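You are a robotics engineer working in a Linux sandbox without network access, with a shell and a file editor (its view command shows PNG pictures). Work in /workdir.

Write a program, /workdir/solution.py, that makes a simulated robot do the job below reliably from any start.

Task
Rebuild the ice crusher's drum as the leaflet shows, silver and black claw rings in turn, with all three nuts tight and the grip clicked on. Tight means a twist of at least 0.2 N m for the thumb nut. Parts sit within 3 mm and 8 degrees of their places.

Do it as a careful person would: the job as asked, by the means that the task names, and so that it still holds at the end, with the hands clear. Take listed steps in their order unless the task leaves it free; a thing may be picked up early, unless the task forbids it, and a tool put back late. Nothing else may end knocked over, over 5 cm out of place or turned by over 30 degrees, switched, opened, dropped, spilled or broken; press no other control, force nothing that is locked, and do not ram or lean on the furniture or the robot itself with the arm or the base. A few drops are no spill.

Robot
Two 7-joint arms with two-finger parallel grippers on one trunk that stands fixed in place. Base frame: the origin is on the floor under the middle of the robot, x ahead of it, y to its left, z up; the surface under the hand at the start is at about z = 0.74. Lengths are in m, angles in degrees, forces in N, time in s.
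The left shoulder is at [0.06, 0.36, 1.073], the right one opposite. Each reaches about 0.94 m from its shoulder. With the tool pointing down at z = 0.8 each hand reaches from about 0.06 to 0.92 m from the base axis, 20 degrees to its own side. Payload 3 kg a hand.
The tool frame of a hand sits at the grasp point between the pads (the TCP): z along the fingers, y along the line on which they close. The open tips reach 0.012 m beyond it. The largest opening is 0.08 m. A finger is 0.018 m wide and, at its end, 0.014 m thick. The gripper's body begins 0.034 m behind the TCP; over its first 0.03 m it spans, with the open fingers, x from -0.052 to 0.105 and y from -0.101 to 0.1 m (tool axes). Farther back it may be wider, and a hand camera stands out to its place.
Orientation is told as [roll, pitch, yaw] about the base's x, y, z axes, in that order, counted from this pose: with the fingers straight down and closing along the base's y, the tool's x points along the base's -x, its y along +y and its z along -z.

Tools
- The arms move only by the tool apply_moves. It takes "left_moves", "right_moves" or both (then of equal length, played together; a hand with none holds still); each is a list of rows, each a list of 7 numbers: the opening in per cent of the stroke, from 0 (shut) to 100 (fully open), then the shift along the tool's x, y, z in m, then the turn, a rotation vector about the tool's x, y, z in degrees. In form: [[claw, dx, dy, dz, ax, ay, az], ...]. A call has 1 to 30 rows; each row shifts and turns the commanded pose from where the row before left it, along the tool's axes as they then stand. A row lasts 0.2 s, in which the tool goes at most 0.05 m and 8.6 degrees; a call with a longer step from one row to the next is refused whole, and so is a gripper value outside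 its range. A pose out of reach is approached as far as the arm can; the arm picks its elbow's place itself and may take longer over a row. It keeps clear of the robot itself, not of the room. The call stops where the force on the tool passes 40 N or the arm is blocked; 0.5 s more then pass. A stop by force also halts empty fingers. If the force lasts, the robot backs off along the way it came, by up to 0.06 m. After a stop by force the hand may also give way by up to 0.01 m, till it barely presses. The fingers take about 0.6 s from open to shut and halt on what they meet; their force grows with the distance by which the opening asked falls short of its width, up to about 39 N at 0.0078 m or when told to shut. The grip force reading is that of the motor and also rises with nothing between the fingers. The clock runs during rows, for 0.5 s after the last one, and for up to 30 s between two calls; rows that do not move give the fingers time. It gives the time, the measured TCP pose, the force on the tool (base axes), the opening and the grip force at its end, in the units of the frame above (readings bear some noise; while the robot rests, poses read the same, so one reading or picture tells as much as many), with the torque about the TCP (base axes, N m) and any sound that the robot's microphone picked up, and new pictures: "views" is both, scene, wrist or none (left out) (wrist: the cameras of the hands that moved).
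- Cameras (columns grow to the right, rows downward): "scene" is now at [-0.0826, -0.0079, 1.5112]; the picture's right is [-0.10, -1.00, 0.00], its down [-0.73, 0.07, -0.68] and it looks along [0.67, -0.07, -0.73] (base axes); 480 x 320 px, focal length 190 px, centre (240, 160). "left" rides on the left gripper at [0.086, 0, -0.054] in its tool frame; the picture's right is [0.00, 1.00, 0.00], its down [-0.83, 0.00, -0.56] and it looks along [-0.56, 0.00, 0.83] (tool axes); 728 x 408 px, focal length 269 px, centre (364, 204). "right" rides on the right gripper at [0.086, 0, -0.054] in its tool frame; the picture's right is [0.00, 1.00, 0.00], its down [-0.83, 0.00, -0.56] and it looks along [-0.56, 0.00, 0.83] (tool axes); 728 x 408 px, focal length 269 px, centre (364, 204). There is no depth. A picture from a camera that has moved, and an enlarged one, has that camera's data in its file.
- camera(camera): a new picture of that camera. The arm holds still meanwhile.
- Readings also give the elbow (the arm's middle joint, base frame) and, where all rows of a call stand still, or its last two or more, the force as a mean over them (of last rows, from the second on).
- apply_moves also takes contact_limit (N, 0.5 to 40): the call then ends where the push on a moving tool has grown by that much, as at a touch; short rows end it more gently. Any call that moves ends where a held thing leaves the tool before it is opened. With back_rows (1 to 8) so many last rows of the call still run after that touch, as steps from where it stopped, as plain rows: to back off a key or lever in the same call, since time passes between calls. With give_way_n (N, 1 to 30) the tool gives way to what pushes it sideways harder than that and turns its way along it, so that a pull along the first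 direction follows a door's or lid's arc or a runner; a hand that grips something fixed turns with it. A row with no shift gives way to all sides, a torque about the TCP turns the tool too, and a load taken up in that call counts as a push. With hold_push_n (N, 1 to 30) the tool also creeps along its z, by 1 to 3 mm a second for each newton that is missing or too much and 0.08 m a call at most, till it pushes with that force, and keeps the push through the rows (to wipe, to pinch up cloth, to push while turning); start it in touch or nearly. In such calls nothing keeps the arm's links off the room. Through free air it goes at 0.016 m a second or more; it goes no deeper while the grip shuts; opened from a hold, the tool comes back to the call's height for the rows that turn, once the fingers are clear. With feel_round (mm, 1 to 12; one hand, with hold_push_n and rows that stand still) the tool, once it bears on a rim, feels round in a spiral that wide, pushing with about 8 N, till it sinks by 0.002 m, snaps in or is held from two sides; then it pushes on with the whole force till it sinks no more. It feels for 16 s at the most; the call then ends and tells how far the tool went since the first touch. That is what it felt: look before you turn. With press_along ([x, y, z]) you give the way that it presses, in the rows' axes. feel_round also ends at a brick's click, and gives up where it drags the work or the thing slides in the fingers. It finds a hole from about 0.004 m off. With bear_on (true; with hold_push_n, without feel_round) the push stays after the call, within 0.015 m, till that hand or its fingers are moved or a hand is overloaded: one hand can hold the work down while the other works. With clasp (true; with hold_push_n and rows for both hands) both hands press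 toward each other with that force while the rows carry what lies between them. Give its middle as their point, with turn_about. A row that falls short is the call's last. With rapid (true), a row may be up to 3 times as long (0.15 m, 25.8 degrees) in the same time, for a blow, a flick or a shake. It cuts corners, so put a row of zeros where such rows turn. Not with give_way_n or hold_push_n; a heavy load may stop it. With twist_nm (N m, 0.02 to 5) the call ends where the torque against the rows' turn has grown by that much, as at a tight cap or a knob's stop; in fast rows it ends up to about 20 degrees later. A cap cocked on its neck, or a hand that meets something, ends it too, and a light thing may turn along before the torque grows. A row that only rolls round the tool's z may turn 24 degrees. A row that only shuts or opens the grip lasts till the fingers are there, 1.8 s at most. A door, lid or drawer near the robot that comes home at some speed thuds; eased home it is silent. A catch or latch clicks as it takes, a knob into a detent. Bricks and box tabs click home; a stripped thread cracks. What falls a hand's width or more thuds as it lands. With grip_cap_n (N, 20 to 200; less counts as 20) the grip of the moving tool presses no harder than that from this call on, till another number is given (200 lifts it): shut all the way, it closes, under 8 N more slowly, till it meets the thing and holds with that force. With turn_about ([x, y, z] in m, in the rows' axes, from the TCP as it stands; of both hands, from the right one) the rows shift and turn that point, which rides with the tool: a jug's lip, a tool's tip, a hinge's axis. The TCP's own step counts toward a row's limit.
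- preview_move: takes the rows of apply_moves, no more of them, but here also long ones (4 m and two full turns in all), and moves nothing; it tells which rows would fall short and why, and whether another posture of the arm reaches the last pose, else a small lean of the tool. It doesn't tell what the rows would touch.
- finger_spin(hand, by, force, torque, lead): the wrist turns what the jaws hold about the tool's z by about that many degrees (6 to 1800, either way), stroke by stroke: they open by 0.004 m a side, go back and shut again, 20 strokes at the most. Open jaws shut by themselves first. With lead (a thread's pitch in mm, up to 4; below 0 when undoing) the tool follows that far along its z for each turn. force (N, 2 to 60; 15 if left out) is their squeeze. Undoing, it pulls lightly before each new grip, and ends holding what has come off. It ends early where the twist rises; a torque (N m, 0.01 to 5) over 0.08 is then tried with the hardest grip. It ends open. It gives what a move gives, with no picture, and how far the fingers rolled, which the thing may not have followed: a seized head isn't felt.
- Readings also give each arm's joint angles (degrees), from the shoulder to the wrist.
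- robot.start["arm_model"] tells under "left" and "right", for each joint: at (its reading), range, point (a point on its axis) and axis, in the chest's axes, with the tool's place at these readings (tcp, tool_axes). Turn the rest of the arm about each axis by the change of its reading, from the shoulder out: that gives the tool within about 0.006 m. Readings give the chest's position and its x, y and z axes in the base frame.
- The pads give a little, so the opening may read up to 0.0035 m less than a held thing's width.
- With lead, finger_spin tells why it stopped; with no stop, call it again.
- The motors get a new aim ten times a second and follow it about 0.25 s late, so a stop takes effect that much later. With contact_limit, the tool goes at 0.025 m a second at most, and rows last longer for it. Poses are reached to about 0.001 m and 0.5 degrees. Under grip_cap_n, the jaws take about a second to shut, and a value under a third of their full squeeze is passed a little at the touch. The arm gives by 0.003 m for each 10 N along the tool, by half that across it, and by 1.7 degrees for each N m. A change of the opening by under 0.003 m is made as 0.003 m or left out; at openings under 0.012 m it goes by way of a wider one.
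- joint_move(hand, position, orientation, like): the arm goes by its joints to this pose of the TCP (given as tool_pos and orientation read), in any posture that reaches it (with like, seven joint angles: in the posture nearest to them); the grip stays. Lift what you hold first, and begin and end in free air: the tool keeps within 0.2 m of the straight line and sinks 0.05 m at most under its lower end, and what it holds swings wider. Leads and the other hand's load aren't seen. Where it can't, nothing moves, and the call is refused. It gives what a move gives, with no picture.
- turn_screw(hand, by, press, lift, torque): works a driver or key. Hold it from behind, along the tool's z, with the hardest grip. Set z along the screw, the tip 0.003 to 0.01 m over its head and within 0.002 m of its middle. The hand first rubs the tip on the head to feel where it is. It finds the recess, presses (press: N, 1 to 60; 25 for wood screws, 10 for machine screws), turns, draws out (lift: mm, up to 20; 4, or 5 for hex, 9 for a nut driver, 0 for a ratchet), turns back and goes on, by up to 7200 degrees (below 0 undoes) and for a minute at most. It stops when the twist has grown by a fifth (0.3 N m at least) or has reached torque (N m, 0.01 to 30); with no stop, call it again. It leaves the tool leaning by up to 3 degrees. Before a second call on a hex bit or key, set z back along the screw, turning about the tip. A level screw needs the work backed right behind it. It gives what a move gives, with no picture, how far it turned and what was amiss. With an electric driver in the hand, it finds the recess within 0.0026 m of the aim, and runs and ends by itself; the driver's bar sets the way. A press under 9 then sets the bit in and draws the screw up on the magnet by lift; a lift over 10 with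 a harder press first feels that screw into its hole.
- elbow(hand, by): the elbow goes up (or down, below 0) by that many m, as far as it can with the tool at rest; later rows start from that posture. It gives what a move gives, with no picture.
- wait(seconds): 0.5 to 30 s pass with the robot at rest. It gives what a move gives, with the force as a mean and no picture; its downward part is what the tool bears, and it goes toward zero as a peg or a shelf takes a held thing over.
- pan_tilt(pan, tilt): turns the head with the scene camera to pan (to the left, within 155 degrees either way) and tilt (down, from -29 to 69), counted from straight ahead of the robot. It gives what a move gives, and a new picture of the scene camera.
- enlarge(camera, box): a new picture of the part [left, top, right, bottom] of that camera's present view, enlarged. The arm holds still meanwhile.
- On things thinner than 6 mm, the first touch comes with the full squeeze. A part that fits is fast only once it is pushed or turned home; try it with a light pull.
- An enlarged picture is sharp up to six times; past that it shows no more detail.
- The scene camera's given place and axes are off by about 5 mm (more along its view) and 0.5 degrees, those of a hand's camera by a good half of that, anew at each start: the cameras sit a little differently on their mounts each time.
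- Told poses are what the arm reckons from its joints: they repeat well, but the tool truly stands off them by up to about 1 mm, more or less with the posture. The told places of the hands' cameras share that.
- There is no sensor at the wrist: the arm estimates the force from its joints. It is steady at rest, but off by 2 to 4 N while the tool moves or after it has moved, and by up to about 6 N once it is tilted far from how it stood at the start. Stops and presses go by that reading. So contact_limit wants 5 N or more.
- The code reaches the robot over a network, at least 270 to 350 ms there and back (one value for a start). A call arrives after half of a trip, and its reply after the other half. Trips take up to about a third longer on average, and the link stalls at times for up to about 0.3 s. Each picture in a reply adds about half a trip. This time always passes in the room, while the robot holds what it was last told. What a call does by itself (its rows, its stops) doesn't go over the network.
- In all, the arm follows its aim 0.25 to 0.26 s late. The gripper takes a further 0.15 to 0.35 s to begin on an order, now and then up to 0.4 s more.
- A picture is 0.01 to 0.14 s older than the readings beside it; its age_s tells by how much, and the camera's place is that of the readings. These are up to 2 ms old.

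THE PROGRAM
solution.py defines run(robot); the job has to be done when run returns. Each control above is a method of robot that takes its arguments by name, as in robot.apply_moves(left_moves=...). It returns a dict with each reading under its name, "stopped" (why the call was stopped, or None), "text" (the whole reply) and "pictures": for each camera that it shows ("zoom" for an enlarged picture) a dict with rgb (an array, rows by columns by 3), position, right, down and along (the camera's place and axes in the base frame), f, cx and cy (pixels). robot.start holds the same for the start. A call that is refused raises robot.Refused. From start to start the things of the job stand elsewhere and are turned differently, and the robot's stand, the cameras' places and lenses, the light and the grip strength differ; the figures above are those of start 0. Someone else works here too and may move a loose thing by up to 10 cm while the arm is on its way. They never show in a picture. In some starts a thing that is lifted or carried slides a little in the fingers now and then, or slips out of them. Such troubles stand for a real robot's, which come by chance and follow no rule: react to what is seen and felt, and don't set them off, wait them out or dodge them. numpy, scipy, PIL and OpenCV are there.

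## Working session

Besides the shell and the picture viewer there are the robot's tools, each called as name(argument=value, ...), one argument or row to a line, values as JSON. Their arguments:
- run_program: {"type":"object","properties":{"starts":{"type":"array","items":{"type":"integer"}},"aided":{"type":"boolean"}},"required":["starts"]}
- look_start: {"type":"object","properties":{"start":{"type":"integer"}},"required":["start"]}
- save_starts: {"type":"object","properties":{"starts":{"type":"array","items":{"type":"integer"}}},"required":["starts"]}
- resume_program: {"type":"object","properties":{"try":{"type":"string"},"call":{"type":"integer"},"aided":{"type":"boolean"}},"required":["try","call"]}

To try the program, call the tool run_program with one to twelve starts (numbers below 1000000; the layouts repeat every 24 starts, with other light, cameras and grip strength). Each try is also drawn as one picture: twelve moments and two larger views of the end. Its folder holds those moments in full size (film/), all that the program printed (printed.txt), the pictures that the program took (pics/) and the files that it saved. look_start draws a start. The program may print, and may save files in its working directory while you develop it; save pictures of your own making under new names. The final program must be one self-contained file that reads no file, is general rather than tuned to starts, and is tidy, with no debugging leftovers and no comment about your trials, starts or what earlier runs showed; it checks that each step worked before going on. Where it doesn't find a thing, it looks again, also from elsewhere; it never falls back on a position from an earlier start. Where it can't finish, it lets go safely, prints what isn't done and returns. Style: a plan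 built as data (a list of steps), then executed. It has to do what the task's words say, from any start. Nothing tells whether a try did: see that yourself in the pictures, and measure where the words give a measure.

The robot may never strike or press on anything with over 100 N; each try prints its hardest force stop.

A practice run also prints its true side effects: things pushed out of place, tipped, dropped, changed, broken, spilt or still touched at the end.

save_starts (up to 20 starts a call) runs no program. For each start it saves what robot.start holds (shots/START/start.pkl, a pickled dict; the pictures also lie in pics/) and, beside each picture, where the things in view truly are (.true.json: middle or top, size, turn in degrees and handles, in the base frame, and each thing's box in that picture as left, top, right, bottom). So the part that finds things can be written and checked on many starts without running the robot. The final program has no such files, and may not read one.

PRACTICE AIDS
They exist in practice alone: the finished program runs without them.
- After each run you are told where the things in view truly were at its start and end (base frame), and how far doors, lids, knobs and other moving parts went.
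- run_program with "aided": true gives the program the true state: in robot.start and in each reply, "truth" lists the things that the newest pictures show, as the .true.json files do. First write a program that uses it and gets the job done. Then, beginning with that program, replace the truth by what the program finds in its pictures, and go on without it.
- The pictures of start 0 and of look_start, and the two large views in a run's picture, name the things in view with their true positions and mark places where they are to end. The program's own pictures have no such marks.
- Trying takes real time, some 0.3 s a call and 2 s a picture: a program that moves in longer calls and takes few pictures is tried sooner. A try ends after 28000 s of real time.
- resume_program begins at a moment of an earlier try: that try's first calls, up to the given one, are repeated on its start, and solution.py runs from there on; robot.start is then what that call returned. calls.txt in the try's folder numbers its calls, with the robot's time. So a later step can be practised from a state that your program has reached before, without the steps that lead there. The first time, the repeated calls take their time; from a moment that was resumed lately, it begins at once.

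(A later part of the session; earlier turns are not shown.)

```bash
cd /workdir; cat src/c_parts.py src/d_hand.py
```

```text
# ---------------------------------------------------------------- the parts

def ring_shape(phase):
    claw = np.array([(6.25, 11.45), (7.95, 19.6), (3.1, 29.0), (-8.25, 33.2), (-5.2, 24.6), (-5.85, 10.8)])
    star = np.vstack([claw @ turn("z", phase + a)[:2, :2].T for a in range(0, 360, 60)])
    return Shape([prism(star, 0, 5), lathe([(5, 13.05), (13.4, 13.05), (14, 12.45)])],
                 [lathe([(0, 9.4), (0.8, 8.5), (14, 8.5)], 6, 30)])


def rod_holes(x, top):
    return [lathe([(0, 5.4), (0.8, 4.6), (top, 4.6)], at=(x, y)) for y in (-30, 30)]


def comb_shape():
    tooth = rounded([(-8, 15.8, 0), (-30.7, 4, 1), (-30.7, -3.9, 1), (-8, -9.7, 0)])
    return Shape([prism(box(-8, 8, -38, 38, 6.1), 0, 14), prism(tooth, 6.9, 11.6)], rod_holes(0, 14))


def plate_shape():
    half = [(56, 39, 6.2), (38, 39, 4.2), (38, 20, 4.2), (-20, 20, 10)]
    outline = rounded(half + [(x, -y, r) for x, y, r in half[::-1]])
    return Shape([prism(outline, 0, 10)], rod_holes(47, 10) + [lathe([(0, 10.3), (10, 10.3)])])


def bush_shape():
    return Shape([lathe([(-9, 9), (-8, 10), (0, 10)]), lathe([(0, 14), (13, 14)])],
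                 [lathe([(-9, 7.3), (-8.1, 6.4), (13, 6.4)])])


def nut_shape():
    return Shape([lathe([(0, 12.6), (1.1, 13.7), (10.9, 13.7), (12, 12.6)])], [lathe([(0, 4.35), (12, 4.35)])])


def crank_shape():
    arm = rounded([(-9, 7.2, 0), (-89.6, 8.9, 8.1), (-89.6, -8.9, 8.1), (-9, -7.2, 0)])
    return Shape([prism(arm, 0, 9), lathe([(0, 12), (18, 12)]), lathe([(9, 4), (27.3, 4), (29.7, 2.5)], at=(-80, 0))],
                 [lathe([(0, 6.37), (18, 6.37)], 4, 45)])


def grip_shape():
    return Shape([lathe([(0, 9), (4, 11), (34, 11), (40, 8)])], [lathe([(0, 5.3), (1, 4.3), (22, 4.3)])])


def base_shape():
    rods = [lathe([(0, 4), (103.8, 4), (105.5, 3)], at=(47, y)) for y in (-30, 30)]
    shaft = [lathe([(0, 8.1), (82, 8.1), (84, 6.65)], 6, 30), lathe([(84, 6), (106.8, 6), (107.8, 5)]),
             lathe([(107.8, 5.87), (125.4, 5.87)], 4, 45), lathe([(125.4, 4), (135.8, 4), (137.5, 3)])]
    return Shape([prism(box(-54.8, 69.7, -49.6, 49.6, 1.5), -14, 0), *rods, *shaft], cell=0.6)


def pads_shape(opening):
    """Both finger ends, drawn with z along the closing line."""
    side = rounded([(8.8, -12, 4.6), (8.8, 5.45, 0), (-8.8, 5.45, 0), (-8.8, -12, 4.6)])
    slab = lambda outline, a, b: [prism(outline, *np.sort(sign * (opening / MM / 2 + np.array([a, b])))) for sign in (1, -1)]
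    return Shape(slab(side, 0, 9.5) + slab(side, 9.5, 14.3), blank=slab(box(-10, 10, 5.2, 8), 8.5, 16))


def finger_shape(pad):
    """The finger on the tool's +y side, from its pad's face; with pad False, only what lies behind the pad."""
    stem = [(-36, box(-11, 11, 14, 26.5)), (-21, box(-11, 11, 14, 26.5)), (-5, box(-9.5, 9.5, 7.5, 15))]
    end = [(-6, box(-9.4, 9.4, -0.5, 15)), (9, box(-9.4, 9.4, -0.5, 15)), (12.6, box(-7, 7, -0.5, 15))]
    return Shape([stem, end] if pad else [stem], cell=0.5, spacing=50)


FINGER, FINGER_STEM = finger_shape(True), finger_shape(False)
PADS_IN_TOOL = pose([[1, 0, 0], [0, 0, 1], [0, -1, 0]])
BASE = base_shape()


# ---------------------------------------------------------------- a hand

DOWN = pose(np.diag([-1.0, 1.0, -1.0]))
CAMERA_IN_TOOL = pose(Rotation.from_matrix([[0, -0.8268, -0.5625], [1, 0, 0], [0, -0.5625, 0.8268]]).as_matrix(),
                      (0.086, 0, -0.054))
STROKE = 0.08


class Trouble(Exception):
    """A step did not go as it should."""


def upright(at, spin=0.0, lean=(0, 0, 0)):
    """A tool pose: pointing down, spun about the vertical, then leaned by a rotation vector (degrees)."""
    return pose(Rotation.from_rotvec(lean, degrees=True).as_matrix(), at) @ turn("z", spin) @ DOWN


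def spin_and_lean(T):
    axis = np.cross(-UP, T[:3, 2])
    lean = unit(axis) * angle(-UP, T[:3, 2])
    level = Rotation.from_rotvec(-lean, degrees=True).as_matrix() @ T[:3, :3]
    return heading(-level[:, 0]), lean


BODY = np.array([(-22, 22, -101, 101, -64, -34), (-32, 32, -104, 104, -130, -64), (-53, -22, -16, 16, -90, -44),
                 (22, 69, -22, 22, -110, -50), (69, 105, -22, 22, -110, -36), (-50, 50, -50, 50, -230, -110)]) * MM
FINGER_BOXES = np.array([(-9, 9, 0, 14.5, -6, 9), (-6, 6, 0, 14.5, 9, 12), (-10, 10, 7, 21, -14, -5),
                         (-11, 11, 10, 27, -36, -14)]) * MM


def hand_boxes(opening):
    """The hand as boxes in its tool frame, each a lower and an upper corner."""
    finger = FINGER_BOXES + np.array([0, 0, 1, 1, 0, 0]) * opening / 2
    boxes = np.vstack([BODY, finger, finger[:, [0, 1, 3, 2, 4, 5]] * (1, 1, -1, -1, 1, 1)])
    return boxes[:, ::2], boxes[:, 1::2]


def clearance(tool, opening, points, sweep=0.0, far=0.02):
    """How far the points keep from a hand that has come so far along its axis; below 0 inside it."""
    low, high = hand_boxes(opening)
    low, local, room = low - (0, 0, sweep), put(inv(tool), points), far
    for group in (slice(0, len(BODY)), slice(len(BODY), None)):
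        near = local[((local > low[group].min(0) - far) & (local < high[group].max(0) + far)).all(1), None]
        beyond = np.maximum(low[group] - near, near - high[group])
        room = (np.linalg.norm(np.maximum(beyond, 0), axis=2) + np.minimum(beyond.max(2), 0)).min(initial=room)
    return room


def hand_points(opening):
    """Points on the faces of the gripper, in its tool frame."""
    faces = []
    for low, high in zip(*hand_boxes(opening)):
        spacing = 4 * MM if low[2] > -0.04 else 8 * MM
        axes = [np.linspace(a, b, int((b - a) / spacing) + 2) for a, b in zip(low, high)]
        grid = np.stack(np.meshgrid(*axes), -1).reshape(-1, 3)
        faces.append(grid[((grid == low) | (grid == high)).any(1) & (grid[:, 2] > -0.13)])
    return np.vstack(faces)


class Hand:
    """One arm with its gripper and camera."""

    def __init__(self, robot, side):
        self.robot, self.side = robot, side
        self.sign = 1 if side == "left" else -1
        self.shoulder = np.array(robot.start["chest position"]) + robot.start["arm_model"][side]["point"][0]
        self.rest, self.mount, self.clicked = upright((0.40, 0.42 * self.sign, 1.03)), np.eye(4), False
        self.load = None    # the part last taken, with its pose in the tool's frame
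        self.heights = []   # at which this hand's camera has seen the base
        self.read(robot.start)
        self.aim, self.opening = self.pose.copy(), STROKE
        picture = robot.start["pictures"][side]
        self.lens = {name: picture[name] for name in ("f", "cx", "cy")}
        self.frame = np.array(picture["rgb"].shape[1::-1])

    def call(self, control, **arguments):
        try:
            return getattr(self.robot, control)(**arguments)
        except self.robot.Refused as refusal:
            raise Trouble(f"{control} was refused: {refusal}") from None

    def read(self, reply):
        value = lambda name: reply[f"{self.side}_{name}"]
        self.reply = reply
        self.pose = pose(Rotation.from_euler("xyz", value("orientation"), degrees=True).as_matrix(),
                         value("tool_pos")) @ DOWN
        self.width, self.force = value("grip_width"), np.array(value("ft_force"))
        self.joints = np.array(value("joint angles"))
        self.clicked |= bool(re.search(r"heard:.*(snap|click)", reply["text"]))
        return reply

    @property
    def holding(self):
        return self.opening == 0 and self.width > 4 * MM

    @property
    def carried(self):
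        """Where the held part is."""
        return self.pose @ self.load.pose

    @property
    def parked(self):
        return apart(self.aim, self.rest)[0] < 0.02

    def unwound(self, T, bias=0.0):
        """T's spin, counted so that the wrist reaches it without passing its stop."""
        middle = heading(T[:3, 3] - self.shoulder) - 45 * self.sign + bias
        return middle + wrap(spin_and_lean(T)[0] - middle)

    def strain(self, T):
        """How near the wrist's stop this pose is: 0 in mid range, 1 at the stop."""
        return abs(self.unwound(T) - heading(T[:3, 3] - self.shoulder) + 45 * self.sign) / 164

    def stretch(self, T):
        """How near the end of the arm's reach this pose is: 0 well within it, 1 at the end."""
        return max(0.0, np.linalg.norm(put(T, (0, 0, -0.21)) - self.shoulder) - 0.77) / 0.038

    def effort(self, T):
        """How hard this pose is on the arm: near the wrist's stop, stretched, or pointing back or upward."""
        outward, level = unit((T[:3, 3] - self.shoulder) * (1, 1, 0)), T[:3, 2] * (1, 1, 0)
        backward = (np.linalg.norm(level) - level @ outward) / 2 + 2 * max(0.0, T[2, 2])
        return self.strain(T) ** 2 + self.stretch(T) ** 2 + backward

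    def path(self, goals, step, turn_step):
        """Poses from the present aim through the goals, with lean and spin changing evenly."""
        poses, spin = [self.aim], self.unwound(self.aim, self.sign * (self.joints[6] + 45) / 2)
        for goal in goals:
            distance, degrees = apart(poses[-1], goal)
            first = np.r_[poses[-1][:3, 3], spin, spin_and_lean(poses[-1])[1]]
            spin = self.unwound(goal) if degrees > 30 else spin + wrap(spin_and_lean(goal)[0] - spin)
            change = np.r_[goal[:3, 3], spin, spin_and_lean(goal)[1]] - first
            swing = abs(change[3]) + np.linalg.norm(change[4:])
            for t in np.linspace(0, 1, int(np.ceil(max(distance / step, swing / turn_step) - 1e-6)) + 1)[1:]:
                now = first + t * change
                poses.append(upright(now[:3], now[3], now[4:]))
        return poses

    def rows(self, goals, step, turn_step):
        poses = self.path(goals, step, turn_step)
        changes = [inv(a) @ b for a, b in zip(poses, poses[1:])] or [np.eye(4)]
        return np.array([[100 * self.opening / STROKE, *T[:3, 3], *np.degrees(rotvec(T))] for T in changes]).tolist()

    def still(self, count):
        return [[100 * self.opening / STROKE] + [0.0] * 6] * count

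    def reaches(self, *goals):
        """Whether the arm can follow this path from where it stands."""
        try:
            reply = self.robot.preview_move(**{self.side + "_moves": self.rows(goals, 0.3, 45)[:30]})
        except self.robot.Refused:
            return False
        return "every row is in reach" in reply["text"]

    def send(self, rows, **options):
        for first in range(0, len(rows), 30):
            reply = self.read(self.call("apply_moves", **{self.side + "_moves": rows[first:first + 30]}, **options))
            if reply["stopped"]:
                break
        return reply["stopped"]

    def move(self, *goals, opening=None, step=0.04, settle=0, **options):
        """Go through the goals; returns why the move was stopped, or None."""
        if opening is not None:
            self.opening = float(np.clip(opening, 0, STROKE))
        for leg in [goals] if options else [goals, goals[-1:]]:
            stopped = self.send(self.rows(leg, step, 8.0) + self.still(settle), **options)
            distance, degrees = apart(self.pose, goals[-1])
            if not stopped and distance < 2.5 * MM and degrees < 2:
                self.aim = nudged(goals[-1], 0.25 * gap(self.pose, goals[-1]))
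                return None
            self.aim = self.pose.copy()
            if stopped:
                return stopped
        return "it fell short"

    def push(self, newtons, *goals, **options):
        """Press straight down with this force, for a moment or while going slowly through the goals."""
        self.send(self.rows(goals, 1 * MM, 1.0) if goals else self.still(8), hold_push_n=newtons,
                  press_along=(-UP @ self.pose[:3, :3]).tolist(), **options)
        self.aim = self.pose.copy()

    def spin(self, degrees, pitch, torque):
        """Turn the nut between the fingers along its thread; tells whether the twist ended that."""
        reply = self.read(self.call("finger_spin", hand=self.side, by=degrees, force=40, torque=torque,
                                    lead=float(np.copysign(pitch / MM, degrees))))
        self.aim = self.pose.copy()
        self.opening = 0.0 if reply[self.side + "_finger_force"] > 10 else min(self.width, STROKE)
        return bool(re.search("twist|too hard", reply["stopped"] or ""))

    def lift_elbow(self):
        """Turning the wrist swings the elbow aside bit by bit, till the shoulder would meet its stop."""
        if abs(self.joints[2]) > 25 and angle(self.pose[:3, 2], -UP) < 50:
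            self.read(self.call("elbow", hand=self.side, by=0.25))

    def jaws(self, opening):
        self.opening = float(np.clip(opening, 0, STROKE))
        self.send(self.still(1))
        return self.width

    def fingers(self, finger=FINGER, tool=None):
        tool = self.pose if tool is None else tool
        return [(finger, tool @ turn("z", a) @ shift(y=self.width / 2)) for a in (0, 180)]

    def look(self, points=None, blocks=(), zoom=6.0):
        """A picture from the hand's camera, enlarged as far as it still holds the points."""
        if points is None:
            picture = self.call("camera", camera=self.side)["pictures"][self.side]
        else:
            local = put(inv(self.pose @ CAMERA_IN_TOOL @ self.mount), points)
            pixels = local[:, :2] / np.maximum(local[:, 2:], 0.02) * self.lens["f"] + (self.lens["cx"], self.lens["cy"])
            low, high = np.clip(pixels.min(0), 0, self.frame), np.clip(pixels.max(0), 0, self.frame)
            half = self.frame / 2 * np.clip(((high - low) / self.frame).max(), 1 / zoom, 1)
            centre = np.clip((low + high) / 2, half, self.frame - half)
            corners = [int(round(v)) for v in (*(centre - half), *(centre + half))]
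            picture = self.call("enlarge", camera=self.side, box=corners)["pictures"]["zoom"]
        view = View(picture, self.mount)
        view.tool = view.told @ inv(CAMERA_IN_TOOL)
        view.blocks = [*blocks, *self.fingers(tool=view.tool)]
        return view

    def look_at(self, shape, T, margin, blocks=()):
        return self.look(put(T, shape.corners(margin)), blocks)

    def calibrate(self):
        """Find how the camera truly sits on the hand from a picture of the finger ends; tells whether that worked."""
        pads = pads_shape(self.jaws(0.036))
        self.mount = np.eye(4)
        view = self.look_at(pads, self.pose @ PADS_IN_TOOL, 10 * MM)
        view.camera, view.blocks = CAMERA_IN_TOOL, self.fingers(FINGER_STEM, np.eye(4))
        starts = [aligned(pads, shift(*CAMERA_IN_TOOL[:3, 2] * depth) @ PADS_IN_TOOL, [view], (12, 10, 0), step=0.5)
                  for depth in np.arange(-15, 16, 2.5) * MM]
        fit = max((Fit(pads, start, [view], spread(4, 0.3), (1.5, 0.7, 0.4), prior=PADS_IN_TOOL, most=300)
                   for start in starts), key=lambda f: f.score)
        self.mount = inv(CAMERA_IN_TOOL) @ PADS_IN_TOOL @ inv(fit.pose) @ CAMERA_IN_TOOL
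        return fit.score > 0.55
```

```bash
cd /workdir; cat src/e_find.py src/f_grasp.py
```

```text
# ---------------------------------------------------------------- finding parts

TABLE, MAT, NEST = 0.740, 0.012, 0.011
CELL, LEVEL, BINS = 1.25 * MM, 4 * MM, 8
LEVEL_POSE, UPSIDE_DOWN, ON_SIDE = np.eye(4), turn("x", 180), turn("x", 90)


def tilts(degrees, directions):
    return [turn("z", a) @ turn("x", d) @ turn("z", -a) for d in degrees for a in directions]


class Kind:
    """A sort of part.

    period is its symmetry about its own axis, lies lists the ways it may rest with the likelier ones first,
    twins are turns that a picture may confuse with the true pose, and tint bounds its colour against the mat's,
    as log2 of red to green, blue to green, and green.
    """

    def __init__(self, name, shape, period, sure, tint, lies, twins=()):
        self.name, self.shape, self.period, self.sure, self.lies = name, shape, period, sure, lies
        self.tint, self.twins = np.array(tint).T, [LEVEL_POSE, *twins]
        self.stencils = {}

    def stencil(self, stage):
        """For each lie: its pose, edge points seen from above with their directions, inner points and spins."""
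        if stage not in self.stencils:
            self.stencils[stage] = [self._stencil(lie) for lie in self.lies[stage]]
        return self.stencils[stage]

    def _stencil(self, lie):
        shape = self.shape
        T = shift(*-put(lie, shape.middle)) @ lie
        T = shift(z=-put(T, shape.points)[:, 2].min()) @ T
        index = shape.outline(put(inv(T), (0.01, 0.013, 10.0)))
        points, tangents = put(T, shape.points[index]), shape.tangents[index] @ T[:3, :3].T
        keep = (np.abs(tangents[:, 2]) < 0.8) & (points[:, 2] < 45 * MM)
        points, directions = points[keep], np.arctan2(tangents[keep, 1], tangents[keep, 0])
        reach = np.linalg.norm(points[:, :2], axis=1).max()
        chosen = scattered(np.c_[points / reach, np.cos(2 * directions), np.sin(2 * directions)], 48)
        inner = put(T, shape.bulk)
        inner = inner[inner[:, 2] < 25 * MM]
        period = self.period if abs(lie[2, 2]) > 0.999 else 360
        spins = np.linspace(0, period, int(np.ceil(np.radians(period) * reach / (2.6 * MM))), endpoint=False)
        return T, points[chosen], directions[chosen], inner[np.linspace(0, len(inner) - 1, 14).astype(int)[1:-1]], spins


def about(at, T):
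    return shift(*at) @ T @ inv(shift(*at))


ROUND, EIGHT_WAYS = 1e-3, range(0, 360, 45)
METAL, TEAL = [(-0.1, 0.6), (-0.6, 0.2), (-1.3, 2)], [(-1.2, -0.1), (-0.4, 0.1), (-3, -0.2)]
SILVER, BLACK = ring_shape(30), ring_shape(0)
STAND = Kind("base", BASE, 360, 1.0, TEAL, [[LEVEL_POSE], [], []],
             [about(BASE.middle, turn("z", a)) for a in (-6, -3, 3, 6, 174, 177, 180, 183, 186)])
PLATE = Kind("top plate", plate_shape(), 360, 1.1, TEAL, [[LEVEL_POSE], tilts([14], EIGHT_WAYS), []])
CRANK = Kind("crank", crank_shape(), 360, 1.05, METAL,
             [[LEVEL_POSE], tilts([9], (90, 270)) + tilts([18], EIGHT_WAYS), tilts([90], (0, 180))])
COMB = Kind("comb", comb_shape(), 360, 1.2, METAL, [[LEVEL_POSE], tilts([18], EIGHT_WAYS), [UPSIDE_DOWN, turn("y", 90)]],
            [turn("z", 180), about((0, 0, 0.007), UPSIDE_DOWN)])
RING = Kind("ring", BLACK, 60, 0.85, [(-0.3, 0.9), (-0.9, 0.5), (-6, 2)],
            [[LEVEL_POSE], tilts([18], (0, 30)), [UPSIDE_DOWN] + tilts([158], (0, 30))])
NUT = Kind("nut", nut_shape(), ROUND, 1.4, [(0.8, 5), (-1, 0.5), (-4, 1)], [[LEVEL_POSE], tilts([25, 45, 65], [0]), [ON_SIDE]])
BUSH = Kind("bush", bush_shape(), ROUND, 1.35, [(0, 1.3), (-3, -0.15), (-2.5, 2)],
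            [[LEVEL_POSE, UPSIDE_DOWN], tilts([25, 45, 135, 155], [0]), tilts([70, 90], [0])],
            [about((0, 0, 0.002), UPSIDE_DOWN)])
GRIP = Kind("grip", grip_shape(), ROUND, 1.05, [(-0.4, 0.7), (-0.7, 0.4), (-7, -0.6)],
            [[ON_SIDE], tilts([68, 112], [0]), [LEVEL_POSE, UPSIDE_DOWN]], [about((0, 0, 0.02), UPSIDE_DOWN)])


class Sheet:
    """A view's edge directions and colours, laid out on level planes above the table."""

    def __init__(self, view):
        self.view, self.rim = view, int(0.1 / CELL)
        axes = [view.eye[0] + np.arange(-0.16, 0.30, CELL), view.eye[1] + np.arange(-0.28, 0.28, CELL)]
        self.spots = np.stack(np.meshgrid(*axes, indexing="ij"), -1)
        self.planes, self.tints = {}, {}

    def pixels(self, level):
        height = np.full((*self.spots.shape[:2], 1), TABLE + MAT / 2 + level * LEVEL)
        return self.view.project(np.concatenate([self.spots, height], -1))

    def edges(self, level):
        if level not in self.planes:
            pixels = self.pixels(level)
            field = edge_field(sample(self.view.smooth(0.7), pixels), 0.7) * self.view.within(pixels)[..., None]
            self.planes[level] = [np.pad((100 * field @ np.float32([np.cos(a), -np.sin(a)])).astype(np.int16), self.rim)
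                                  for a in np.arange(BINS) * 2 * np.pi / BINS]
        return self.planes[level]

    def tinted(self, kind):
        if kind not in self.tints:
            colours = sample(self.view.colours, self.pixels(2))
            fits = ((colours > kind.tint[0]) & (colours < kind.tint[1])).all(2)
            self.tints[kind] = np.pad(200 * (fits.astype(np.int16) - 1), self.rim)
        return self.tints[kind]

    def matches(self, kind, stage, most):
        """The best places, as (score, pose), for this kind in the lies of one stage."""
        rows, columns = self.spots.shape[:2]
        best, which, poses = np.zeros((rows, columns), np.int16), np.zeros((rows, columns), np.int16), []
        for lie, points, directions, inner, spins in kind.stencil(stage):
            planes = [self.edges(level) for level in np.rint(points[:, 2] / LEVEL).astype(int)]
            for spin in spins:
                spun = turn("z", spin)
                cells = np.rint(put(spun, np.vstack([points, inner]))[:, :2] / CELL).astype(int) + self.rim
                bins = np.rint((directions + np.radians(spin)) / np.pi * BINS).astype(int) % BINS
                layers = [plane[k] for plane, k in zip(planes, bins)] + [self.tinted(kind)] * len(inner)
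                total = np.zeros_like(best)
                for layer, (i, j) in zip(layers, cells):
                    total += layer[i:i + rows, j:j + columns]
                which[total > best] = len(poses)
                np.maximum(best, total, out=best)
                poses.append(spun @ lie)
        found = []
        while len(found) < most and best.max() > 700:
            i, j = np.unravel_index(best.argmax(), best.shape)
            found.append((best[i, j] / 4800, shift(*self.spots[i, j], TABLE + MAT / 2) @ poses[which[i, j]]))
            cv2.circle(best, (int(j), int(i)), int(12 * MM / CELL), 0, -1)
        return found


class Part:
    """A part as it was seen."""

    def __init__(self, kind, T, shape=None, merit=0.0):
        self.kind, self.pose, self.shape, self.merit, self.darkest = kind, T, shape or kind.shape, merit, 0.0

    @property
    def middle(self):
        return put(self.pose, self.shape.middle)

    def shade(self, view):
        """How bright a ring's claws are against the mat."""
        claws = ngon(0.021, 6, 27 + 30 * (self.shape is SILVER)) @ np.eye(2, 3) + 0.004 * UP
        return np.median(sample(view.colours, view.project(put(self.pose, claws)))[:, 2])

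    def dye(self, black):
        """Make this a black or a silver ring: their claws stand differently to the bore."""
        shape = BLACK if black else SILVER
        if shape is not self.shape:
            self.pose, self.shape = self.pose @ turn("z", 30), shape

    def points(self):
        return put(self.pose, np.vstack([self.shape.bulk, self.shape.points[::5]]))

    @property
    def foot(self):
        points = put(self.pose, self.shape.points)
        return points[points[:, 2].argmin()]

    def settle(self):
        """Stand the part on the table or on the mat. A round one is spun till its x axis is level."""
        foot = self.foot[2]
        if foot < TABLE + MAT + 8 * MM:
            self.pose = shift(z=TABLE + MAT * (foot > TABLE + MAT / 2) - foot) @ self.pose
        if self.kind.period == ROUND:
            across = np.cross(UP, self.pose[:3, 2])
            self.pose = self.pose @ turn("z", heading((across if across @ across > 0.02 else (1, 0, 0)) @ self.pose[:3, :3]))

    def overlaps(self, other):
        if np.linalg.norm(self.middle - other.middle) > self.shape.radius + other.shape.radius:
            return False
        distances = cKDTree(other.points()[:, :2]).query(self.points()[:, :2])[0]
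        return (distances < (NEST if other.kind is STAND else 2 * MM)).mean() > (0.7 if other.kind is STAND else 0.3)


def clear_views(views, point):
    """The views that show the point, the nearest first."""
    showing = [view for view in views if view.within(view.project(point), 15) and not view.blocked(point[None])[0]]
    return sorted(showing, key=lambda view: np.linalg.norm(view.eye - point))


def levelled(T, pivot, may_lie=True):
    """T turned about the pivot till its axis is upright or, if it may and that is nearer, level."""
    axis = T[:3, 2]
    aim = unit(axis * (1, 1, 0) if may_lie and abs(axis[2]) < 0.7 else np.copysign(UP, axis[2]))
    return about(pivot, pose(Rotation.align_vectors([aim], [axis])[0].as_matrix())) @ T


def best_lie(shape, starts, views, ranges, reaches, may_tilt=True):
    """The best fit from any of the starts. A tilted pose has to fit clearly better than a level one."""
    def fitted(T, tilt):
        start = aligned(shape, T, views, ranges, step=reaches[0] / 2.5)
        return Fit(shape, start, views, spread(5, tilt, 6, ranges[2] + 0.4), reaches, most=200)

    free = max((fitted(T, 7 if may_tilt else 0.4) for T in starts), key=lambda fit: fit.score)
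    level = levelled(free.pose, put(free.pose, shape.middle))
    if apart(level, free.pose)[1] > 16:
        return free
    return max(fitted(level, 0.4), free, key=lambda fit: fit.score - 0.05 * (fit is free))


def confirmed(kind, T, likeness, views):
    """The part that a match stands for, with its pose fitted to the nearest views; None if they don't bear it out."""
    shape, showing = kind.shape, clear_views(views, put(T, kind.shape.middle))
    if len(showing) < 2:
        return None
    views = [showing[0], *showing[1:5][-2:]]
    fit = best_lie(shape, [T @ twin for twin in kind.twins], views, (6, 6, 8), (3, 2, 1.2), kind is not STAND)
    part = Part(kind, fit.pose, merit=fit.score + likeness)
    if fit.score < 0.45 or not TABLE - 6 * MM < part.foot[2] < TABLE + MAT + 7 * MM:
        return None
    if kind is RING:
        part.darkest = min(part.shade(view) for view in showing[:8])
    if kind is not STAND:
        part.settle()
    return part


def find_parts(views, wanted, known=()):
    """Up to the wanted number of each kind, apart from the known parts. Odd lies are tried only where needed."""
    candidates, found = [], []
    for stage, penalty in enumerate((0.0, 0.05, 0.25)):
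        matches = {kind: [] for kind, count in wanted.items()
                   if sum(part.kind is kind and part.merit > 0 for part in found) < count}
        for sheet in map(Sheet, views[1::2]):
            for kind in matches:
                matches[kind] += sheet.matches(kind, stage, wanted[kind] + 2)
        for kind in matches:
            sure = [part for part in found if part.merit > 0]
            tries = 3 * wanted[kind] + 3
            for likeness, T in sorted(matches[kind], key=lambda match: -match[0]):
                if tries and not any(Part(kind, T).overlaps(other) for other in [*sure, *known]):
                    part, tries = confirmed(kind, T, likeness - kind.sure - penalty, views), tries - 1
                    candidates += [part] if part else []
                    sure += [part] if part and part.merit > 0 else []
            found = []
            for part in sorted(candidates, key=lambda p: -p.merit):
                room = sum(other.kind is part.kind for other in found) < wanted[part.kind]
                if room and not any(part.overlaps(other) for other in [*found, *known]):
                    found.append(part)
    return found


def on_blue(view, pixels):
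    return (np.abs(sample(view.colours, pixels)) < (0.13, 0.13, 0.9)).all(-1)


def find_mat(views):
    """Points that cover the top of the mat."""
    spots = np.stack(np.meshgrid(np.arange(0.2, 1.1, 2 * MM), np.arange(-0.7, 0.7, 2 * MM), [TABLE + MAT]), -1)[:, :, 0]
    blue, seen = np.zeros(spots.shape[:2]), np.zeros(spots.shape[:2])
    for view in views:
        pixels = view.project(spots)
        near = view.within(pixels) & (np.linalg.norm(spots - view.eye, axis=2) < 0.46)
        blue += near & on_blue(view, pixels)
        seen += near
    mask = cv2.morphologyEx((blue > 0.5 * seen).astype(np.uint8), cv2.MORPH_OPEN, np.ones((7, 7), np.uint8))
    outlines = cv2.findContours(mask, cv2.RETR_EXTERNAL, cv2.CHAIN_APPROX_SIMPLE)[0]
    if outlines:
        mask[:] = 0
        cv2.fillPoly(mask, [np.rint(cv2.boxPoints(cv2.minAreaRect(max(outlines, key=cv2.contourArea)))).astype(np.int32)], 1)
    return spots[mask > 0]


def stereo(first, second, parts):
    """Points of whatever stands up from the table in two neighbouring views, less the parts and the fingers."""
    if put(inv(first.camera), second.eye)[0] < 0:
        first, second = second, first
    lens = np.array([[first.f, 0, first.centre[0]], [0, first.f, first.centre[1]], [0, 0, 1]])
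    between, size = inv(second.camera) @ first.camera, tuple(int(n) for n in first.size)
    *frames, depths = cv2.stereoRectify(lens, None, lens, None, size, between[:3, :3].copy(), between[:3, 3:].copy())[:5]
    maps = [cv2.initUndistortRectifyMap(lens, None, frames[k], frames[k + 2], size, cv2.CV_32FC1) for k in (0, 1)]
    pair = [cv2.copyMakeBorder(cv2.remap(cv2.GaussianBlur(view.rgb, (0, 0), 0.7), *grid, cv2.INTER_LINEAR),
                               0, 0, 144, 0, cv2.BORDER_CONSTANT) for view, grid in zip((first, second), maps)]
    matcher = cv2.StereoSGBM_create(16, 128, 5, P1=600, P2=3600, disp12MaxDiff=1, uniquenessRatio=15,
                                    speckleWindowSize=50, speckleRange=1, mode=cv2.STEREO_SGBM_MODE_HH)
    disparity = matcher.compute(*pair)[:, 144:].astype(np.float32) / 16
    points = put(first.camera, cv2.reprojectImageTo3D(disparity, depths)[disparity >= 16] @ frames[0])
    points = points[(points[:, 2] > TABLE + MAT + 5 * MM) & (np.linalg.norm(points - first.eye, axis=1) < 0.48)]
    for view in (first, second):
        known = np.zeros(first.size[::-1], np.uint8)
        for things, width in ((view.blocks, 25), ([(part.shape, part.pose) for part in parts], 13)):
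            pixels = view.project(np.vstack([put(T, np.vstack([shape.bulk, shape.points])) for shape, T in things]))
            marks = np.zeros_like(known)
            marks[tuple(pixels[view.within(pixels, 0)].astype(int).T[::-1])] = 1
            known |= cv2.dilate(marks, np.ones((width, width), np.uint8))
        points = points[view.within(view.project(points))]
        column, row = view.project(points).astype(int).T
        points = points[known[row, column] == 0]
    return points


def find_clutter(pairs, parts, mat, cell=5 * MM):
    """Points on everything else that stands on the table. Those on the smooth mat and those afloat are false."""
    seen = [np.unique(np.floor(stereo(*pair, parts) / cell), axis=0, return_counts=True) for pair in pairs]
    clouds = [(cells[counts >= 3] + 0.5) * cell for cells, counts in seen]
    points = np.unique(np.vstack(clouds), axis=0)
    witnesses = sum(cKDTree(cloud).query(points)[0] < 2.5 * cell for cloud in clouds if len(cloud))
    neighbours = cKDTree(points).query_ball_point(points, 4 * cell, return_length=True)
    see_through = sum(view.within(view.project(points)) & on_blue(view, view.project(points)) for view, _ in pairs)
    off_mat = cKDTree(mat[:, :2]).query(points[:, :2])[0] > cell
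    points = points[off_mat & (see_through < 2) & ((witnesses >= 2) & (neighbours >= 6) | (neighbours >= 30))]
    tree = cKDTree(points)
    count, thing = connected_components(tree.sparse_distance_matrix(tree, 3 * cell))
    foot, size = np.full(count, np.inf), np.bincount(thing, minlength=count)
    np.minimum.at(foot, thing, points[:, 2] - TABLE)
    return points[((foot < 0.04) | (foot < 0.13) & (size >= 25))[thing]]


# ---------------------------------------------------------------- grasps

class Grasp(NamedTuple):
    tool: np.ndarray    # in the part's frame
    width: float
    lean: float         # between the tool's axis and the part's
    cost: float
    skews: tuple        # by how much the hand may come in turned; the part swings into line as the fingers shut


def pinches(centre, width, spins, cost=0.0, backs=(3, 5, 7, 8, 9.5), skews=(), frame=LEVEL_POSE):
    """Grasps on two opposite faces: spun about the frame's axis, leaned about the closing line, and drawn back (mm)."""
    tools = [(shift(*np.array(centre) * MM) @ frame @ upright((0, 0, 0), spin) @ turn("y", lean) @ shift(z=-back * MM), back)
             for spin in spins for lean in range(-165, 181, 15) for back in backs]
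    return [Grasp(tool, width * MM, round(angle(tool[:3, 2], -UP)), cost + 0.03 * back, (0, *skews)) for tool, back in tools]


def ring_grasps(phase):
    """By the hub's flats or corners, or across the tips of two claws."""
    return (pinches((0, 0, 11.5), 26, range(30, 360, 60), 0, (7, 8)) + pinches((0, 0, 11.5), 26, range(0, 360, 60), 0.6, (7, 8))
            + pinches((0, 0, 2.5), 68, range(phase + 14, phase + 374, 60), 3.0, (6, 10)))


ALL_ROUND, ALONG_X, ALONG_Y = range(0, 360, 15), (90, 270), (0, 180)
SLIGHT, WIDE = (-15, 15), (-15, 15, -30, 30, -42, 42)
GRASPS = {
    SILVER: ring_grasps(30),
    BLACK: ring_grasps(0),
    COMB.shape: [grasp for x, y, width, spins, cost, skews in (
        (0, -22, 16, ALONG_X, 0.0, SLIGHT), (0, 27, 16, ALONG_X, 0.3, SLIGHT), (0, -28, 16, ALONG_X, 0.5, WIDE[:4]),
        (0, 33, 16, ALONG_X, 1.5, WIDE[:4]), (0, -34, 16, ALONG_X, 1.5, WIDE[:4]),
        (0, 0, 76, ALONG_Y, 2.0, ()), (-5, 0, 76, ALONG_Y, 2.5, ()), (5, 0, 76, ALONG_Y, 2.5, ()))
        for grasp in pinches((x, y, 7), width, spins, cost, (3, 5, 7, 8, 9.5, 12), skews)],
    PLATE.shape: (pinches((22, 0, 5), 40, ALONG_Y, skews=SLIGHT) + pinches((0, 0, 5), 40, ALONG_Y, 0.5, skews=SLIGHT)
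                  + pinches((47, 30, 5), 18, ALONG_X, 1.0, skews=SLIGHT) + pinches((47, -30, 5), 18, ALONG_X, 1.0, skews=SLIGHT)),
    BUSH.shape: pinches((0, 0, 6.5), 28, ALL_ROUND, backs=(5, 7.5, 9.5)),
    NUT.shape: (pinches((0, 0, 6), 26.7, ALL_ROUND, backs=(5, 8, 9.5))
                + pinches((0, 0, 6), 12, ALONG_Y, 1.0, (5, 9.5), SLIGHT, ON_SIDE)),
    CRANK.shape: (pinches((0, 0, 9), 24, ALONG_Y, 0, (5, 8)) + pinches((0, 0, 9), 24, (30, 150, 210, 330), 0.5, (5, 8))
                  + pinches((0, 0, 9), 24, (45, 135, 225, 315), 1.0, (5, 8, 12))
                  + pinches((-24, 0, 4.5), 15.3, ALONG_Y, 2.0, skews=WIDE[:4])
                  + pinches((-50, 0, 4.5), 16.2, ALONG_Y, 3.0, skews=WIDE[:4])),
    GRIP.shape: (pinches((0, 0, 12), 22, ALL_ROUND, 0.0, (3.3, 5)) + pinches((0, 0, 29), 22, ALL_ROUND, 0.1, (3.3, 5, 7.5))
                 + pinches((0, 0, 20), 22, ALL_ROUND, 0.3, (3.3, 7.5), WIDE)
                 + pinches((0, 0, 6), 22, ALL_ROUND, 1.0, (3.3, 7.5), WIDE) + pinches((0, 0, 33), 22, ALL_ROUND, 1.0, (7.5,), WIDE)
                 + pinches((0, 0, 20), 40, ALONG_Y, 1.0, (3.3, 7.5, 11), WIDE[:4], ON_SIDE)),
}


class Choice(NamedTuple):
    """A way to take a part, and where it goes from there: home, over to the other hand, or aside."""
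    part: Part
    hand: Hand
    grasp: Grasp
    skew: float
    play: float
    onward: str

    @property
    def tool(self):
        tool = self.part.pose @ self.grasp.tool
        return about(put(tool, (0, 0, 6 * MM)), turn("z", self.skew)) @ tool if self.skew else tool

    @property
    def opening(self):
        skew = np.radians(abs(self.skew))
        return min(STROKE, (self.grasp.width + 0.018 * np.sin(skew)) / np.cos(skew) + self.play)


def crowding(tool, opening, hazards, most=np.inf):
    """The cost of bringing the open hand to this pose. A hazard is points, and for margins (mm) the cost per mm inside."""
    cost = 0.0
    for points, margins in hazards:
        room = clearance(tool, opening, points, 0.06) / MM if cost < most else np.inf
        cost += sum(weight * max(0.0, margin - room) for margin, weight in margins.items())
    return cost


def cheapest(options, *surcharges, most=1000.0):
    """Options (cost, thing) in the order of their cost plus surcharges, which are worked out only where needed."""
    heap = [(cost, number, 0) for number, (cost, _) in enumerate(options)]
    heapq.heapify(heap)
    while heap and heap[0][0] < most:
        cost, number, paid = heapq.heappop(heap)
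        if paid == len(surcharges):
            yield cost, options[number][1]
        else:
            heapq.heappush(heap, (cost + surcharges[paid](options[number][1]), number, paid + 1))
```

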